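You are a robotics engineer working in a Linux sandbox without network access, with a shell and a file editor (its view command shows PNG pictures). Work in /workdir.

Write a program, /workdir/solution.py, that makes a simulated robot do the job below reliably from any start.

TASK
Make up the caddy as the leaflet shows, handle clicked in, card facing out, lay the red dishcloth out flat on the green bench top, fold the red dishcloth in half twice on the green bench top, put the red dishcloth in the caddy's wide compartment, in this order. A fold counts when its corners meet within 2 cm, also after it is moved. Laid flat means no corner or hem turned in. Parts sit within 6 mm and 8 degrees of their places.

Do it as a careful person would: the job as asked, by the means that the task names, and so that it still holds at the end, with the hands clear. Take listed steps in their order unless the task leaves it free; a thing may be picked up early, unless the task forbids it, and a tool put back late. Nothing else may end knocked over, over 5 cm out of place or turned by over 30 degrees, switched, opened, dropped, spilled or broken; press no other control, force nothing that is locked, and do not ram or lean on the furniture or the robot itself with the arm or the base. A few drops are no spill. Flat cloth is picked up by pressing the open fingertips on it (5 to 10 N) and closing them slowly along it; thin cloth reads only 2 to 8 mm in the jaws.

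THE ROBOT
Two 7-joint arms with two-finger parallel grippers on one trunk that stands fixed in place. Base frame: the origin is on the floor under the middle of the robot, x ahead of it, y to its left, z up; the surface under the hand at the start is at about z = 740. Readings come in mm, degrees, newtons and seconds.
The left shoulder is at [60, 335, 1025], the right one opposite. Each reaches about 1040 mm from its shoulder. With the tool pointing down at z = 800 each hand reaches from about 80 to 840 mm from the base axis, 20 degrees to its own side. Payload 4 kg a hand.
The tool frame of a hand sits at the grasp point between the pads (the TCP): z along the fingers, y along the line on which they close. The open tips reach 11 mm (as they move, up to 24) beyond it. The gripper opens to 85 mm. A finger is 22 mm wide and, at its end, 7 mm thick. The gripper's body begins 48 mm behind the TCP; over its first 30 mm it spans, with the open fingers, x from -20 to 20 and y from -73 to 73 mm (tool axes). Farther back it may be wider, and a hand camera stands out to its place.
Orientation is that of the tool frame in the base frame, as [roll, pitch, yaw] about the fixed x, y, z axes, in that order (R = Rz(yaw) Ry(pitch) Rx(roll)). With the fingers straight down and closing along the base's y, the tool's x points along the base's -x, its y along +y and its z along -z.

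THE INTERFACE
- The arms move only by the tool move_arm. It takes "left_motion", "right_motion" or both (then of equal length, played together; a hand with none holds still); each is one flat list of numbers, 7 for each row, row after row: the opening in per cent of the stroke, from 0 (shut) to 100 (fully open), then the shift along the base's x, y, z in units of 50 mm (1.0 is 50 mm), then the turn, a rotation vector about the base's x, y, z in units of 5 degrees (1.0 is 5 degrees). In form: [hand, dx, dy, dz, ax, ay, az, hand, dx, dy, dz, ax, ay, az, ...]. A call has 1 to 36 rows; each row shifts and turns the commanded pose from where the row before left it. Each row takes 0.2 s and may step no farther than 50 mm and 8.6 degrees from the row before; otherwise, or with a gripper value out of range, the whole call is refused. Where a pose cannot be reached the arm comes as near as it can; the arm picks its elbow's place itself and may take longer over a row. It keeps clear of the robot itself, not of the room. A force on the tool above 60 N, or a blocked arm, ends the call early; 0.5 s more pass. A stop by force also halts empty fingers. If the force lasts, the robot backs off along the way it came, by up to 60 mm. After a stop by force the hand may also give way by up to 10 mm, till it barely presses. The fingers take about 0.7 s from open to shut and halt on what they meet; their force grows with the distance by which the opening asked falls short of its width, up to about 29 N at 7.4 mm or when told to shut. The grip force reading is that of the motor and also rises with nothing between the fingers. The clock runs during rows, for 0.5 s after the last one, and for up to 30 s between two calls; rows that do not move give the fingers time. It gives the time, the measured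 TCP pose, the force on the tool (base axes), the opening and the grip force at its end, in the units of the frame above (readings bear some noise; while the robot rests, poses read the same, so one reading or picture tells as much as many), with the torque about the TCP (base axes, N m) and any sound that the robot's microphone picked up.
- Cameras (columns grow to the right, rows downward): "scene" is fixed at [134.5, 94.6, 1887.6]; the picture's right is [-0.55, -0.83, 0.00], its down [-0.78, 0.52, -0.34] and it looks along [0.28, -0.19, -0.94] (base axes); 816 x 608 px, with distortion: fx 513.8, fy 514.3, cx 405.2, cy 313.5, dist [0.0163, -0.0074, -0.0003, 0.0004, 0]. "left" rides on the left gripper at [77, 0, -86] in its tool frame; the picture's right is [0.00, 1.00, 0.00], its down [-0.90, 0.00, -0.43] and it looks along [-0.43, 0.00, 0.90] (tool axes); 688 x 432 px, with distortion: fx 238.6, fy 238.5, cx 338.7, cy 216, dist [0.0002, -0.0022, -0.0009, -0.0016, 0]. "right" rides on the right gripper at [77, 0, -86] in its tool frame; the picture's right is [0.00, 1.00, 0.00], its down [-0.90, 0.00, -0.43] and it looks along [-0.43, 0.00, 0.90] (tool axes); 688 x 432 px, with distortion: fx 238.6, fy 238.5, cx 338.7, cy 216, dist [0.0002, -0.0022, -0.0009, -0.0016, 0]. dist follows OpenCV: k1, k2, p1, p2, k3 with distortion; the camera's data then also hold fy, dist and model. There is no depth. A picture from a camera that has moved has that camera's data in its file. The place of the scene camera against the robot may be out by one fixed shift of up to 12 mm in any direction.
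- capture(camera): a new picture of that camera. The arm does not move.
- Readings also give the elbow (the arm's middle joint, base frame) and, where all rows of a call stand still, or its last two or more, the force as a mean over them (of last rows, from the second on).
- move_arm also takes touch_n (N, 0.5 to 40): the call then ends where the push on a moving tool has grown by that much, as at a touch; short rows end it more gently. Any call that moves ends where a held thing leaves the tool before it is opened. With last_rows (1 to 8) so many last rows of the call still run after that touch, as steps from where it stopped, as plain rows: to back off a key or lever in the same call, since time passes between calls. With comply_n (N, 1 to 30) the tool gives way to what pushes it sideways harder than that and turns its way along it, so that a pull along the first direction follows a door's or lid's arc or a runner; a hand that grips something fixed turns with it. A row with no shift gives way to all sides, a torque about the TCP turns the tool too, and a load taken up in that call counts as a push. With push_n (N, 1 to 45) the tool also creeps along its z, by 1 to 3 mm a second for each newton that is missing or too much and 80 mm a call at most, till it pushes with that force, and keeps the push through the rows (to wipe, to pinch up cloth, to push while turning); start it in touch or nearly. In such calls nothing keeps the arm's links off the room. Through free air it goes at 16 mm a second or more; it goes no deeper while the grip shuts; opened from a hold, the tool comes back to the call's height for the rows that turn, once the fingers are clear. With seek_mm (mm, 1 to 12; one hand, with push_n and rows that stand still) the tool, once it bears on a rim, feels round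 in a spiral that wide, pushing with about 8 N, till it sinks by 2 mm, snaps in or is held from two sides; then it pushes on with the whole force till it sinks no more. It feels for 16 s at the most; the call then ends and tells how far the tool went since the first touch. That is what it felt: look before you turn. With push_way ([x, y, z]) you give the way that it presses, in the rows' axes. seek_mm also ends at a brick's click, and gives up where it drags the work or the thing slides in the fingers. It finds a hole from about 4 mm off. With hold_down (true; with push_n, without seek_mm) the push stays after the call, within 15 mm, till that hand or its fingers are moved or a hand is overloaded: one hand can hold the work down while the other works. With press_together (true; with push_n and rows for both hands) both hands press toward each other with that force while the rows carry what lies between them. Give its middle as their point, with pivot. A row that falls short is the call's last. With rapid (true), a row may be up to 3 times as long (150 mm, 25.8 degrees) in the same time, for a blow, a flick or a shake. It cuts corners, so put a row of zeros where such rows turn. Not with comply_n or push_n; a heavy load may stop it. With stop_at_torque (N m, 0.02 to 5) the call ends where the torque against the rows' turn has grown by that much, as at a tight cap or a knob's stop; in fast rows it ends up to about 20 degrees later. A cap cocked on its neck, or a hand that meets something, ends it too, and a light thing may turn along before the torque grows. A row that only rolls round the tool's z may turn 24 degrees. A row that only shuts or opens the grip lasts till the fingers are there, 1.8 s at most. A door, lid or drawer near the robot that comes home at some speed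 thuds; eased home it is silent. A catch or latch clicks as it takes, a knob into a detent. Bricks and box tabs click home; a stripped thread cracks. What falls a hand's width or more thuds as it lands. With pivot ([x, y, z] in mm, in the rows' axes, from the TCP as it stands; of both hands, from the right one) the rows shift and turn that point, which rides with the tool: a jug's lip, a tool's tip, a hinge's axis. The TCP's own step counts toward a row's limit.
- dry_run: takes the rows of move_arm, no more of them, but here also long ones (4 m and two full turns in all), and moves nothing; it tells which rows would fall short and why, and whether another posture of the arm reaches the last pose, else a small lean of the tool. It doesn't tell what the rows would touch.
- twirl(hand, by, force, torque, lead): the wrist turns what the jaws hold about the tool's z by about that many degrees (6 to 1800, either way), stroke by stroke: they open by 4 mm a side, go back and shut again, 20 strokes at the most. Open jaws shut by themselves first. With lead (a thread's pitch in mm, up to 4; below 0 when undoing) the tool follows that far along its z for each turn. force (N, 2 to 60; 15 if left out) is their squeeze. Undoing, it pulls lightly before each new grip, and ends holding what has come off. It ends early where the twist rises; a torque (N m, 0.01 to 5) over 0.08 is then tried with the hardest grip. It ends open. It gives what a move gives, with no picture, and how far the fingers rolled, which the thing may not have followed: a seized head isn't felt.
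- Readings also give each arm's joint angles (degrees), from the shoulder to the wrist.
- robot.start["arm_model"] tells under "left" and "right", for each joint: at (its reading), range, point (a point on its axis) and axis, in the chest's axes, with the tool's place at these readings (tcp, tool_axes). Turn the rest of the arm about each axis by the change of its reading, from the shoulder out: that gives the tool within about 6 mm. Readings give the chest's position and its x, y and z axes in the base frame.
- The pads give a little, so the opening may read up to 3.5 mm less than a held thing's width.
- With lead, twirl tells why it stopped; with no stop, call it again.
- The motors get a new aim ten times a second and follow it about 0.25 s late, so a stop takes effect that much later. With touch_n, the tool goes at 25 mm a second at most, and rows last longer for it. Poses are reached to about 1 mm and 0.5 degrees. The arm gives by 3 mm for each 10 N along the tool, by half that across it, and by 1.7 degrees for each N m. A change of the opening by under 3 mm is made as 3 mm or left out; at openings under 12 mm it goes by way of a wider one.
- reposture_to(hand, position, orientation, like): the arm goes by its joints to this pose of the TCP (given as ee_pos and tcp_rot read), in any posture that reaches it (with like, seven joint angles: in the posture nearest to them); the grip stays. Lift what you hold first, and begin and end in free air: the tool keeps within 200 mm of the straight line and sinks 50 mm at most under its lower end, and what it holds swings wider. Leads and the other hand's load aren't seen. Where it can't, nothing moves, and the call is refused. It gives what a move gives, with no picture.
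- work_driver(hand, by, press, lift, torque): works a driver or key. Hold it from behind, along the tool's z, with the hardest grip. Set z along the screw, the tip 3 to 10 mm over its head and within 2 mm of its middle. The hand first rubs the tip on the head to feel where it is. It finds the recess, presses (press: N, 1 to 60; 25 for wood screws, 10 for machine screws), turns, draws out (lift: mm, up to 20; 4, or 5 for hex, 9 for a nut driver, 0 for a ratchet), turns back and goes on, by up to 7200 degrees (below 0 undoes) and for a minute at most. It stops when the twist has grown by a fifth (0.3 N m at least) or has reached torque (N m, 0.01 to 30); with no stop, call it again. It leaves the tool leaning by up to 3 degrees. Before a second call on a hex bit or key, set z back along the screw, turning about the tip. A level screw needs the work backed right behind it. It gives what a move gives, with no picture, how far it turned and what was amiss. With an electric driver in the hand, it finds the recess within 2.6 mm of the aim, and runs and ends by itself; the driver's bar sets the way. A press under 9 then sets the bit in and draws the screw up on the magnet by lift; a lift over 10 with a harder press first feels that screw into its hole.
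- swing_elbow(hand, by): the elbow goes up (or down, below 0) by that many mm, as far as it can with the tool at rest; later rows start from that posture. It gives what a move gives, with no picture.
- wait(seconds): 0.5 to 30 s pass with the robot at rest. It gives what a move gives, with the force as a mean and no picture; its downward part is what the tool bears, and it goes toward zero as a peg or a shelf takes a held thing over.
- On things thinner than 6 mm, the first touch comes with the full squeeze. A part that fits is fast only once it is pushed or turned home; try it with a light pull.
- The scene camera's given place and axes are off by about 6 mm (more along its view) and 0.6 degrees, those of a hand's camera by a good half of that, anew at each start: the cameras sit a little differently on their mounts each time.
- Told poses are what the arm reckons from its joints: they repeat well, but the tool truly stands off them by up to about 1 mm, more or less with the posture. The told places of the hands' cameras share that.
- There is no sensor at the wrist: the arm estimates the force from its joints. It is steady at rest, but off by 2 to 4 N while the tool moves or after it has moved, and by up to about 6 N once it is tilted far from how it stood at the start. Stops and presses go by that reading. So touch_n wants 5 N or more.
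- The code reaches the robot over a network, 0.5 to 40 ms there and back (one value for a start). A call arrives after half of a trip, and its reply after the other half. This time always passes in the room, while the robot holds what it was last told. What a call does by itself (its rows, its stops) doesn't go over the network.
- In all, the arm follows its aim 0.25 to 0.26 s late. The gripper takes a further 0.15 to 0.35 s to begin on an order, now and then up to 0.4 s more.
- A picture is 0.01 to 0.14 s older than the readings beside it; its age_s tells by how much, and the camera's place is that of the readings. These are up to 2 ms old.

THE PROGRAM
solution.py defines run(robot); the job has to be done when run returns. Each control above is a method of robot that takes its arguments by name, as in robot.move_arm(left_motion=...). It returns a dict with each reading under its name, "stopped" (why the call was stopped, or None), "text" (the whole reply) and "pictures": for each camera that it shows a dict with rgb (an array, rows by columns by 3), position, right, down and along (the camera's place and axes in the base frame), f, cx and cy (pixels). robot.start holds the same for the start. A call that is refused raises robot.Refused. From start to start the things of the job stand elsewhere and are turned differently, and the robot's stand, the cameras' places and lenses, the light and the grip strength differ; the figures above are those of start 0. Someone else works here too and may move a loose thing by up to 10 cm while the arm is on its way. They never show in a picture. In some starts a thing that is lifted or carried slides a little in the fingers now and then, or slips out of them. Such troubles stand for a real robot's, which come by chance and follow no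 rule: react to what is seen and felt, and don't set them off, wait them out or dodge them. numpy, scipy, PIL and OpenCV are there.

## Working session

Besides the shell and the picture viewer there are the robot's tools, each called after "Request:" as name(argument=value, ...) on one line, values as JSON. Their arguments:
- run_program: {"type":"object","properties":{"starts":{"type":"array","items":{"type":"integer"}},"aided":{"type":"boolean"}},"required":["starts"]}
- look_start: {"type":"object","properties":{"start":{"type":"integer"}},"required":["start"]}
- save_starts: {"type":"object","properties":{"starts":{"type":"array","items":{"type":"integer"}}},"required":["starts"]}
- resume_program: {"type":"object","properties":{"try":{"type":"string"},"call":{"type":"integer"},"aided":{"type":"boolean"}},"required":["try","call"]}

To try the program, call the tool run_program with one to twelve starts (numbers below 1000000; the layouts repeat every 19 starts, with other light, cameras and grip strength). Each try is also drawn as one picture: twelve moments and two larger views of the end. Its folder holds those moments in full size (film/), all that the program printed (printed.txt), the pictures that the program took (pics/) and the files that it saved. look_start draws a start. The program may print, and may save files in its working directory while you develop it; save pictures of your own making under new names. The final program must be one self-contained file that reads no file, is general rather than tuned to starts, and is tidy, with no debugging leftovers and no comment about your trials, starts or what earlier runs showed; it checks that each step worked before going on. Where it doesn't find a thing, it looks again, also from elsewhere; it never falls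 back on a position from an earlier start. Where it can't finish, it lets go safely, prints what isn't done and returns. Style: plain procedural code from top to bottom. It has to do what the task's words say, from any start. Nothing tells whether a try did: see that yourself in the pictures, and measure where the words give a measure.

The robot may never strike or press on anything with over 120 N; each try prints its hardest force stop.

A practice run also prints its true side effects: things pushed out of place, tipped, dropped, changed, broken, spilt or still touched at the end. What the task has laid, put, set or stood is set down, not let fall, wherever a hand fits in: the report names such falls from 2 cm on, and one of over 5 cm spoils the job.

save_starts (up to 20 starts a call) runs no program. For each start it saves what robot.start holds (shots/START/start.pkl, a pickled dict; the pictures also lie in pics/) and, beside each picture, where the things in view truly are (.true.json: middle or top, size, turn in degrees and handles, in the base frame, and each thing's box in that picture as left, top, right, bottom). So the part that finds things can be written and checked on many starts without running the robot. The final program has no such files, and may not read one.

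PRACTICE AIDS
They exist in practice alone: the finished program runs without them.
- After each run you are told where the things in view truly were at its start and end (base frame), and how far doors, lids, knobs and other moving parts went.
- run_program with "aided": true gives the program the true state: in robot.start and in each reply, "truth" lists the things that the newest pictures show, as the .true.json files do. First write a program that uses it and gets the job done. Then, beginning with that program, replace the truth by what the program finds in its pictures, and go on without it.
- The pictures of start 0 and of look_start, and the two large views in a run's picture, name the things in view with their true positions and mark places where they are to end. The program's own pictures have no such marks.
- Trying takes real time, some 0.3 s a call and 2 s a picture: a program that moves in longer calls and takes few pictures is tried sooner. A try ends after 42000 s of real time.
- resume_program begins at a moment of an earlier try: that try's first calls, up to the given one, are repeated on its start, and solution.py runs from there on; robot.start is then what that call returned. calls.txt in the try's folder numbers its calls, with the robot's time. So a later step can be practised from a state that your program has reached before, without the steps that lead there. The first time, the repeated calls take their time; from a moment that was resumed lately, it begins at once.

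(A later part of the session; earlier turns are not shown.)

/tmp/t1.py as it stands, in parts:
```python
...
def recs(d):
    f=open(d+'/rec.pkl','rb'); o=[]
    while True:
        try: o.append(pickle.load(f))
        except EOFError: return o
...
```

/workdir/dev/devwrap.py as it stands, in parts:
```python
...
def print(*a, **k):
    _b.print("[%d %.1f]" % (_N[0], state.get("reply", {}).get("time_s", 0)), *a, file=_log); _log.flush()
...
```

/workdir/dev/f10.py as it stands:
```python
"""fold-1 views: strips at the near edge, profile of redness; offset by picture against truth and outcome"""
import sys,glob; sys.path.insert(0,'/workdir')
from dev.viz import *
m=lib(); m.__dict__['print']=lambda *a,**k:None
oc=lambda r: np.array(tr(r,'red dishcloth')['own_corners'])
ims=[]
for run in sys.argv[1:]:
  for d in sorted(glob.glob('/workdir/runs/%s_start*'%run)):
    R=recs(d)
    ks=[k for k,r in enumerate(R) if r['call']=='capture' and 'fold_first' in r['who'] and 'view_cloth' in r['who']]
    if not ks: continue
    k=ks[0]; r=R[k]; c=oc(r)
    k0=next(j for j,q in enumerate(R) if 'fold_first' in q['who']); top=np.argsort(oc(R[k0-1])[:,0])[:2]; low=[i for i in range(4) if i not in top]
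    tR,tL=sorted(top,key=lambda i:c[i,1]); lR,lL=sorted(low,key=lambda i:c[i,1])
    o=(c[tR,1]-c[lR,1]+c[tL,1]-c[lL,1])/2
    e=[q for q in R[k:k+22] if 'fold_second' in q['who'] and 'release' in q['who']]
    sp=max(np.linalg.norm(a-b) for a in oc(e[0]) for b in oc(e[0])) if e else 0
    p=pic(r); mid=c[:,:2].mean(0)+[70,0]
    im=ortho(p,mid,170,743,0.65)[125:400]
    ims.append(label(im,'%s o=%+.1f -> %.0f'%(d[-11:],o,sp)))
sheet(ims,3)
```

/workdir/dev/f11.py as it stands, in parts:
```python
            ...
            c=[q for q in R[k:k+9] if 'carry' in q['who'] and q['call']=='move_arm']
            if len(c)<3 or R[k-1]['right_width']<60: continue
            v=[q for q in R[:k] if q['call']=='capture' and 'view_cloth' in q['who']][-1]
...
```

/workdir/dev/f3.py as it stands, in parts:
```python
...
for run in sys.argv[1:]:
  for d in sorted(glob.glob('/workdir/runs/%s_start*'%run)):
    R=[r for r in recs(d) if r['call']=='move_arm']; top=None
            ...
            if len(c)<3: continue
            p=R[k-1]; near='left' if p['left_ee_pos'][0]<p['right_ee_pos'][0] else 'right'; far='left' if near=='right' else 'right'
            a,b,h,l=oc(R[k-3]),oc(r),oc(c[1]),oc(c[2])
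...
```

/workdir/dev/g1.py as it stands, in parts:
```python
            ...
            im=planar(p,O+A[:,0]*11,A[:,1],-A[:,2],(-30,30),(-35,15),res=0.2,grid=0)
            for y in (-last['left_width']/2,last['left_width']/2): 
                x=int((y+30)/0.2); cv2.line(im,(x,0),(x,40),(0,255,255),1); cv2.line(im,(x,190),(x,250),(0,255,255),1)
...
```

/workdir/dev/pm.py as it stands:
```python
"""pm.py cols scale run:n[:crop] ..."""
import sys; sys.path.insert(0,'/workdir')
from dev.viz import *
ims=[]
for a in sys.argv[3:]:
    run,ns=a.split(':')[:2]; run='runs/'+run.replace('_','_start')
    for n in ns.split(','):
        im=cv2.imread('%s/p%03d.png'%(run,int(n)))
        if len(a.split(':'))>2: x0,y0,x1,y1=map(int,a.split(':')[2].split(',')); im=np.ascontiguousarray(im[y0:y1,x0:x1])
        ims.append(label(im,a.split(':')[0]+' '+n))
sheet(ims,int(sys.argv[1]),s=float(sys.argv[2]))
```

```bash
cd /workdir; grep -n "def raise_ridge" -A32 src_056/g_cloth.py; grep -n "def fold_second" -A14 src_056/g_cloth.py; ls dev/f*.py; for f in dev/f8.py dev/f9.py dev/f10.py dev/f11.py; do echo $f; head -1 $f; done
```

```text
98:def raise_ridge(spots):
99-    """Pushes both layers of doubled cloth up into a ridge that runs through two spots; gives the height to take it at."""
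100-    hand = max(HANDS, key=lambda h: spots[h][0])
101-    middle = np.mean([p[:2] + 18 * tool_axes(p)[:2, 2] for p in spots.values()], 0)
102-    spot = {hand: touch_pose(hand, middle, spots[hand][3])}
103-    come_over(spot, 66)
104-    press_on(spot, 66, 6)
105-    slide_fingers([hand], 22, push_n=6)
106-    z = here(hand)[2] + 7
107-    move(hand, shifted(here(hand), dz=60), speed=100)
108-    print("ridge", z); take(hand); TC()  #D
109-    return z
110-
111-
112-def release(hands, opening=32.0):
113-    """Opens the fingers just over the bench so that the pinched lip falls forward, and draws them out from under it."""
114-    opening_paths, leaving_paths = {}, {}
115-    for hand in hands:
116-        set_opening(hand, opening)
117-        state["holds"].pop(hand, None)
118-        slope = max(0, -tool_axes(here(hand))[0, 2])
119-        opening_paths[hand] = [shifted(here(hand), d * AHEAD, d - 2 + 2 * d * slope) for d in (2, 4, 6)]
120-        clear = shifted(opening_paths[hand][-1], (5 + 45 * slope) * AHEAD, 50 * (1 - slope))
121-        leaving_paths[hand] = [within_reach(hand, clear), within_reach(hand, pose(clear, 930, clear[3], clear[4:] * [0, 1]))]
122-    move_both(opening_paths, speed=18)
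123-    move_both(leaving_paths, speed=150)
124-
125-
126-def spread(way):
127-    """Undoes both pinches on the bench: the rear fingers hold the cloth while the front ones draw the ridge flat."""
128-    play({h: [row(h, here(h), here(h))] * 7 for h in HANDS}, push_n=8)
129-    slide_fingers(HANDS, 50, 25 * way, push_n=9)
130-    move_both({h: [shifted(here(h), 18 * way)] for h in HANDS}, speed=30, push_n=6)
406:def fold_second(cloth, leeway):
407-    path = drawing_in(105, 25, max(180, 440 - state["front"]))
408-    plan = plan_across(*fold_line(cloth, -LEFTWARD), (21, 19), path)
409-    return check_folded(fold(plan, path, doubled=True), SIDE / 2, leeway)
410-
411-
412-def stow(cloth):
413-    """Draws the caddy up to the folded cloth, takes the cloth by its fold and draws it in over the caddy's rim.
414-
415-    The near fingers stay on the flat of the cloth while the far ones push all its layers up against them.
416-    """
417-    rest("left")
418-    bring_caddy(np.array([state["front"] + 165, cloth["outline"][:, 1].min() - 200, -180]), BY_POCKET, state["caddy"][:2])
419-    cloth = check_folded(view_cloth(z=1000), SIDE / 2, 22)
420-    middle, way, _ = rectangle_of(cloth, AHEAD)
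dev/f1.py
dev/f10.py
dev/f11.py
dev/f12.py
dev/f13.py
dev/f2.py
dev/f3.py
dev/f4.py
dev/f5.py
dev/f6.py
dev/f7.py
dev/f8.py
dev/f9.py
dev/f8.py
"""flat views before fold 1: plan view, enhanced, with affine residuals of the checks"""
dev/f9.py
import sys,glob; sys.path.insert(0,'/workdir')
dev/f10.py
"""fold-1 views: strips at the near edge, profile of redness; offset by picture against truth and outcome"""
dev/f11.py
"""direct fold-2 pinches: sole places against the top layer's stripes, offset at the pinch line, outcome"""
```

```bash
cd /workdir; cat dev/f9.py | head -30; sed -n 60,97p src_056/g_cloth.py; grep -n "def fold(" -A18 src_056/g_cloth.py; python dev/f9.py 056 | sed 's/\. / /g; s/\.\]/]/g' | cut -c1-250
```

```text
import sys,glob; sys.path.insert(0,'/workdir')
from dev.viz import *
rows=[]
for d in sorted(glob.glob('/workdir/runs/05[6]_start*')+glob.glob('/workdir/runs/044_start*')):
    for r in recs(d):
        t=tr(r,'red dishcloth')
        if not t or r['call']!='move_arm': continue
        c=np.array(t['own_corners']); D=lambda i,j: np.linalg.norm(c[i]-c[j])
        rows.append((max(D(0,2),D(1,3)),D(0,2),D(1,3),d[-11:],r['n'],r['who'][1:5],c[:,2].max()))
rows.sort(key=lambda x:-x[0])
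for x in rows[:8]: print('%.0f %.0f'%x[1:3],*x[3:])
print()
for x in [x for x in rows if x[2]>x[1]][:5]: print('%.0f %.0f'%x[1:3],*x[3:])


def press_on(spots, opening, press):
    """Sets the open fingertips down on the cloth and presses."""
    move_both({h: [shifted(p, dz=4 - (opening - 42) / 4.5)] for h, p in spots.items()}, speed=25, touch_n=10)
    play({h: [row(h, here(h), here(h))] * 3 for h in spots}, push_n=press)


def come_over(spots, opening):
    for hand in spots:
        set_opening(hand, opening)
    if any(cramped(h, p) for h, p in spots.items()) or not can_follow(approach(spots)):
        raise Setback("the arms do not reach that part of the dishcloth")
    move_both(approach(spots))


def pinch(spots, opening=42.0, press=7.0, drift=None, ridge_z=None):
    """Closes the fingertips along the cloth, or at a height on a ridge in it, and lifts a little; a hand that misses tries again."""
    come_over(spots, opening)
    for extra in (0, 1, 2):
        if extra:
            grip(list(spots), opening + 6 * extra)
        if ridge_z and not extra:
            move_both({h: [at_height(p, ridge_z)] for h, p in spots.items()}, speed=50)
            slide_fingers(list(spots), 0)
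        else:
            press_on(spots, opening + 6 * extra, press + extra)
            slide_fingers(list(spots), 0, drift, push_n=press + extra)
        print("pinch", [(h, here(h), width(h)) for h in spots]); TC()  #D
        move_both({h: [shifted(here(h), dz=22)] for h in spots}, speed=60)
        print("   lifted", [width(h) for h in spots])  #D
        state["holds"].update({h: 0.5 for h in spots if width(h) > 1.6})
        spots = {h: p for h, p in spots.items() if h not in state["holds"]}
        if not spots:
            return
    raise Slipped("the fingers get no hold of the dishcloth")


388:def fold(plan, path, doubled):
389-    """Picks the cloth up by its middle line and lays it down in half, with the fold ahead; gives the view of it."""
390-    if not plan:
391-        raise Setback("the arms do not reach the dishcloth's middle line")
392-    pinch(plan[0], ridge_z=raise_ridge(plan[0]) if doubled else None)
393-    take("right")  #D
394-    carry(plan[1], path)
395-    release(HANDS)
396-    state["cloth"] = np.array([state["front"] + path[-1][0] - 60, path[-1][1]])
397-    return view_cloth(z=1000)
398-
399-
400-def fold_first(cloth):
401-    path = drawing_in(117, lane(), max(195, 480 - state["front"]))
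402-    plan = plan_across(*fold_line(cloth, AHEAD), (16, 16), path)
403-    return check_folded(fold(plan, path, doubled=False), SIDE, 18)
404-
405-
406-def fold_second(cloth, leeway):
422 312 056_start76 212 ['move_both', 'spread', 'lay_by_hem', 'lay_out_flat'] 742.0
421 313 056_start76 221 ['press_on', 'pinch', 'lay_by_hem', 'lay_out_flat'] 741.0
421 408 044_start64 335 ['move_both', 'spread', 'lay_by_hem', 'lay_out_flat'] 742.0
421 313 056_start76 213 ['move_both', 'spread', 'lay_by_hem', 'lay_out_flat'] 742.0
421 313 056_start76 214 ['move_both', 'move', 'travel', 'go_to'] 742.0
421 313 056_start76 215 ['move_both', 'move', 'travel', 'go_to'] 742.0
421 313 056_start76 219 ['move_both', 'come_over', 'pinch', 'lay_by_hem'] 742.0
421 313 056_start76 220 ['move_both', 'press_on', 'pinch', 'lay_by_hem'] 742.0

410 414 044_start58 633 ['move_both', 'spread', 'lay_by_hem', 'lay_out_flat'] 747.0
413 414 044_start58 329 ['move_both', 'spread', 'lay_by_hem', 'lay_out_flat'] 745.0
411 414 056_start78 274 ['move_both', 'spread', 'lay_by_hem', 'lay_out_flat'] 752.0
410 414 056_start69 645 ['move_both', 'spread', 'lay_by_hem', 'lay_out_flat'] 745.0
410 413 056_start78 275 ['move_both', 'spread', 'lay_by_hem', 'lay_out_flat'] 752.0
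```

```bash
cd /workdir; cat > dev/f14.py <<'EOF'
"""ridge variant by stage"""
import sys,glob; sys.path.insert(0,'/workdir')
from dev.viz import *
np.set_printoptions(precision=0,suppress=True,linewidth=220)
oc=lambda r: np.array(tr(r,'red dishcloth')['own_corners'])
for run in sys.argv[1:]:
  for d in sorted(glob.glob('/workdir/runs/%s_start*'%run)):
    R=[r for r in recs(d) if r['call']=='move_arm']; top=None; n_att=0
    for k,r in enumerate(R):
        if 'slide_fingers' not in r['who'] or 'slide_fingers' in R[k-1]['who']: continue
        if 'fold_first' in r['who'] and 'pinch' in r['who']: top=np.argsort(oc(R[k-3])[:,0])[:2]; n_att+=1
        if 'raise_ridge' in r['who']:
            c=[q for q in R[k:k+14] if 'carry' in q['who']]
            g=[q for q in R[k+1:k+10] if 'slide_fingers' in q['who'] and 'pinch' in q['who']]
            if len(c)<3: continue
            g=g[0]; p=R[R.index(g)-1]
            a,b,b2,h,l=oc(R[k-3]),oc(R[k+1]),oc(g),oc(c[1]),oc(c[2])
            n,f=np.array(p['right_ee_pos'][:2]),np.array(p['left_ee_pos'][:2]); u=(f-n)/np.linalg.norm(f-n); v=np.array([-u[1],u[0]])
            S=lambda a: (a[:,:2]-n)@v
            s=S(a); t=(a[:,:2]-n)@u
            if top is None: top=np.argsort(-a[:,2])[:2]
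            order=sorted(range(4),key=lambda i:(i not in top, s[i]))
            sp=max(np.linalg.norm(l[i]-l[j]) for i in range(4) for j in range(4))
            print(run,d[-2:],n_att,'dist',(abs(s))[order],'z',(a[:,2]-741)[order],'ridge',(abs(s)-abs(S(b)))[order],'grip',(abs(S(b))-abs(S(b2)))[order],'hang',(c[1]['right_ee_pos'][2]-h[:,2])[order],'w %.1f %.1f | %.1f'%(g['right_width'],c[1]['right_width'],c[1]['left_width']),'%.0f'%sp, 'pic',R[k+1]['n'])
EOF
python dev/f14.py 056 050 051 | sed 's/\. / /g; s/\.\]/]/g'
```

```text
056 67 1 dist [149 148 154 144] z [3 3 0 0] ridge [18 20 19 20] grip [10  7  8  6] hang [144 143 149 143] w 12.8 4.9 | 4.3 19 pic 292
056 67 2 dist [149 146 142 155] z [1 2 0 0] ridge [19 16 17 16] grip [11  1  6 -2] hang [148 153 152 182] w 4.3 4.1 | 4.1 35 pic 400
056 67 3 dist [147 147 151 145] z [2 2 0 0] ridge [17 20 17 19] grip [-2 20 -3  8] hang [157 135 159 152] w 4.1 4.1 | 6.4 46 pic 527
056 69 1 dist [150 147 147 150] z [2 2 0 0] ridge [23 19 22 18] grip [16  3 15  1] hang [139 152 168 197] w 10.5 9.9 | 4.0 80 pic 256
056 69 2 dist [144 149 152 145] z [11  1  0  0] ridge [20 19 20 18] grip [ 7 -3 -0 -3] hang [146 159 177 175] w 10.8 9.9 | 4.0 44 pic 504
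056 69 3 dist [146 149 148 146] z [5 6 0 0] ridge [15 18 15 18] grip [12  9  2  7] hang [145 145 168 150] w 4.3 4.3 | 5.3 53 pic 674
056 70 1 dist [149 147 158 136] z [2 1 0 0] ridge [17 20 18 17] grip [16  7 22  4] hang [141 147 152 148] w 3.6 3.6 | 3.6 12 pic 311
056 71 1 dist [142 147 146 151] z [2 2 0 0] ridge [20 26 20 26] grip [ 8 11  9  9] hang [140 137 147 149] w 4.4 4.0 | 3.3 13 pic 330
056 72 1 dist [148 148 149 148] z [4 2 3 0] ridge [17 18 17 18] grip [13  8 13  9] hang [145 149 148 152] w 4.9 4.9 | 3.5 11 pic 261
056 73 1 dist [151 143 150 147] z [ 1 10  0  1] ridge [21 21 20 22] grip [14  6 10  6] hang [140 146 149 150] w 4.8 4.8 | 3.5 16 pic 271
056 73 2 dist [136 143 148 140] z [17  2 11  0] ridge [17 19 16 18] grip [ 9  9 -2  6] hang [139 142 173 148] w 3.2 3.2 | 3.5 33 pic 462
056 73 3 dist [143 143 139 152] z [14  2  9  0] ridge [18 21 19 20] grip [3 6 2 6] hang [159 134 154 151] w 6.4 3.5 | 3.5 141 pic 610
056 74 1 dist [148 148 148 146] z [2 2 0 0] ridge [21 22 21 22] grip [12  5 12  5] hang [145 146 149 149] w 5.5 5.3 | 3.9 10 pic 321
056 75 1 dist [150 141 146 151] z [2 2 0 2] ridge [25 19 20 18] grip [22 -1 21 -1] hang [134 152 137 165] w 4.0 4.0 | 4.4 38 pic 263
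056 75 3 dist [144 148 149 144] z [2 2 0 0] ridge [20 21 20 21] grip [10 16  4  2] hang [142 146 159 178] w 2.8 2.4 | 3.6 106 pic 480
056 76 1 dist [151 146 145 151] z [1 2 0 0] ridge [24 15 19 15] grip [21 -3 14 -4] hang [135 159 148 180] w 3.6 3.6 | 4.8 44 pic 258
056 76 2 dist [150 147 141 152] z [5 4 2 4] ridge [19 17 14 17] grip [14 -5  8 -6] hang [140 161 150 176] w 4.8 3.6 | 4.0 37 pic 379
056 76 3 dist [152 146 149 143] z [2 1 0 0] ridge [19 16 18 15] grip [13 15 11  3] hang [150 151 153 179] w 3.2 2.8 | 3.2 47 pic 468
056 77 1 dist [139 147 147 147] z [3 2 0 0] ridge [13 23 12 23] grip [ 3 20  4 19] hang [154 130 165 133] w 5.2 4.8 | 4.0 31 pic 321
056 77 2 dist [147 147 149 144] z [ 2 14  0  0] ridge [17 21 14 19] grip [12 11  0  5] hang [140 141 173 149] w 4.0 4.0 | 4.8 43 pic 485
056 77 3 dist [142 146 151 142] z [ 2 15  0  0] ridge [16 18 15 17] grip [10 12 -1  6] hang [136 138 168 147] w 4.8 4.4 | 2.8 53 pic 612
056 78 1 dist [146 146 147 149] z [11  2  0  0] ridge [20 20 20 20] grip [12 10  8 10] hang [139 141 151 152] w 4.8 4.8 | 4.8 10 pic 303
051 58 0 dist [143 152 149 146] z [2 6 0 2] ridge [14 21 14 21] grip [15 12 15  8] hang [142 144 152 148] w 4.4 4.4 | 4.8 11 pic 9
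```

```bash
cd /workdir; for s in 69 75 76 77 72 74 78 73; do echo $s $(grep -n -A1 "^\[.*ridge" runs/056_start$s/log.txt | head -1 | cut -c1-60) ; done; ls runs/056_start75/p26*.png; cat dev/zs.py | head -20; grep -n "def off_centre" -A22 src/f_see_cloth.py
```

```text
69 118:[258 500.0] ridge 773.0
75 122:[263 504.6] ridge 773.0
76 119:[260 494.9] ridge 772.9
77 160:[323 626.1] ridge 773.1
72 122:[261 500.9] ridge 772.8
74 151:[323 589.3] ridge 773.1
78 150:[305 599.8] ridge 772.9
73 128:[273 529.0] ridge 772.7
runs/056_start75/p264.png
import sys,cv2,numpy as np
d=sys.argv[1]; ns=[int(x) for x in sys.argv[2].split(',')]
x0,y0,x1,y1=[int(v) for v in sys.argv[3].split(',')]; s=float(sys.argv[4]); cols=int(sys.argv[5])
T=[]
for n in ns:
    im=cv2.imread('/workdir/runs/%s/p%03d.png'%(d,n))[y0:y1,x0:x1]
    im=cv2.resize(im,None,fx=s,fy=s,interpolation=cv2.INTER_CUBIC); cv2.putText(im,str(n),(4,18),0,0.6,(0,255,255),2); T.append(im)
while len(T)%cols: T.append(T[0]*0)
cv2.imwrite('/workdir/pics/a.png',np.vstack([np.hstack(T[i:i+cols]) for i in range(0,len(T),cols)]))
250:def off_centre(picture, p, opening, way):
251-    """The step from midway between wide open fingers on the cloth to the weave's middle; the way leads from the pale hem."""
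252-    def profile(image, points):
253-        pixels = project(picture, points[:, None] + ticks[:, None] * np.append(way, 0)).astype(np.float32)
254-        return np.median(cv2.remap(image, pixels[..., 0], pixels[..., 1], cv2.INTER_LINEAR), 0)
255-
256-    ticks, (across, _, down) = np.arange(-58, 58.1, 0.2), tool_axes(p).T
257-    brightness = profile(picture["rgb"].mean(2, dtype=np.float32), p[:3] + 11 * across - np.arange(12)[:, None] * down)
258-    darkening = -np.gradient(gaussian_filter(np.log(brightness + 10), 3)) * np.sign(ticks)
259-    pad_backs = [ticks[np.argmax(darkening * (np.abs(ticks - side * (opening / 2 + 7)) < 6))] for side in (-1, 1)]
260-    between = p[:3] + 18 * down - np.arange(36)[:, None] * across
261-    between[:, 2] = BENCH_Z + 4
262-    print("pads %.1f %.1f" % tuple(pad_backs), "stripe %.1f" % stripe_start(ticks, profile(cloth_colours(picture)[0], between), 0), way)  #D
263-    return way * (stripe_start(ticks, profile(cloth_colours(picture)[0], between), 0) - np.mean(pad_backs))
264-
265-
266-def layer_offset(cloth, near, far):
267-    """How far the lower layer of doubled cloth lies beside the top one at the near hem, and the way from the pale hem.
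268-
269-    The outline shows part of it; and the weave hangs askew, longer from the corner where its two pale hems meet.
270-    """
271-    along = unit(far - near)
272-    way = from_pale_hem(cloth, near + 25 * along, left_of(along))
```

```bash
cd /workdir; python dev/pm.py 4 1.3 056_69:259:200,60,480,400 056_75:264:200,60,480,400 056_76:261:200,60,480,400 056_77:324:200,60,480,400 056_72:262:200,60,480,400 056_74:324:200,60,480,400 056_78:306:200,60,480,400 056_73:274:200,60,480,400; for s in 69 75 76 77 72 74 78 73 70 71 67; do echo $s $(grep "calibrate left" runs/056_start$s/log.txt | tail -1 | cut -c1-160); done
```

```text
69 [42 87.2] calibrate left [ 375.4 -100.1 -90.1] 0.99 [ 0.6 -0. 6.5 -0. -0.5 -0.2] [-0.4 -0.1 -0.1]
75 [41 83.5] calibrate left [ 374.3 -287.8 -90.5] 1.00 [ 2. 0.6 -4. -0.1 -0.2 0. ] [-0.5 -0.8 -0.5]
76 [41 80.5] calibrate left [ 367.1 -289.6 -90.3] 0.88 [ 5.2 0.7 1.9 0.1 -0.9 -0.2] [ 0.4 0.4 -0.3]
77 [41 78.1] calibrate left [ 373. -215.1 -89.7] 0.97 [-0.2 1.8 12.3 -0.2 -0.2 0.1] [-0.8 0.9 0.3]
72 [42 95.9] calibrate left [ 374.5 -168.2 -90.1] 0.98 [-0.6 -2.5 -1.1 -0.2 -0.4 -0.1] [-0.2 -0.2 -0.1]
74 [42 84.7] calibrate left [ 368.2 -120.7 -90. ] 0.96 [-1.9 -0.3 -0.7 -0.4 -0.2 0.2] [ 0.9 0.3 -0. ]
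78 [42 87.7] calibrate left [ 423.4 -174.2 -90. ] 0.97 [-2.2 -1. 3.8 -0.2 0.2 -0.2] [ 0.6 -0.2 -0. ]
73 [42 89.3] calibrate left [ 372.9 -312. -89.7] 0.99 [ 3.7 1.3 -1.6 0. -0.1 -0.1] [1.2 1. 0.3]
70 [55 99.0] calibrate left [ 368.8 -262.2 -90.5] 1.00 [ 0. 2.2 2.5 -0.1 -0.3 -0.2] [-0.4 1.8 -0.5]
71 [42 87.2] calibrate left [ 366.9 -193.8 -90.2] 0.96 [ 3. 2. 1.6 -0.4 -0. 0.5] [-0.9 -0.8 -0.2]
67 [41 79.1] calibrate left [ 425. -245.5 -89.7] 0.86 [ 1.7 -3.5 -3.6 -0. -0.5 -0.4] [ 1.3 -0.5 0.3]
```

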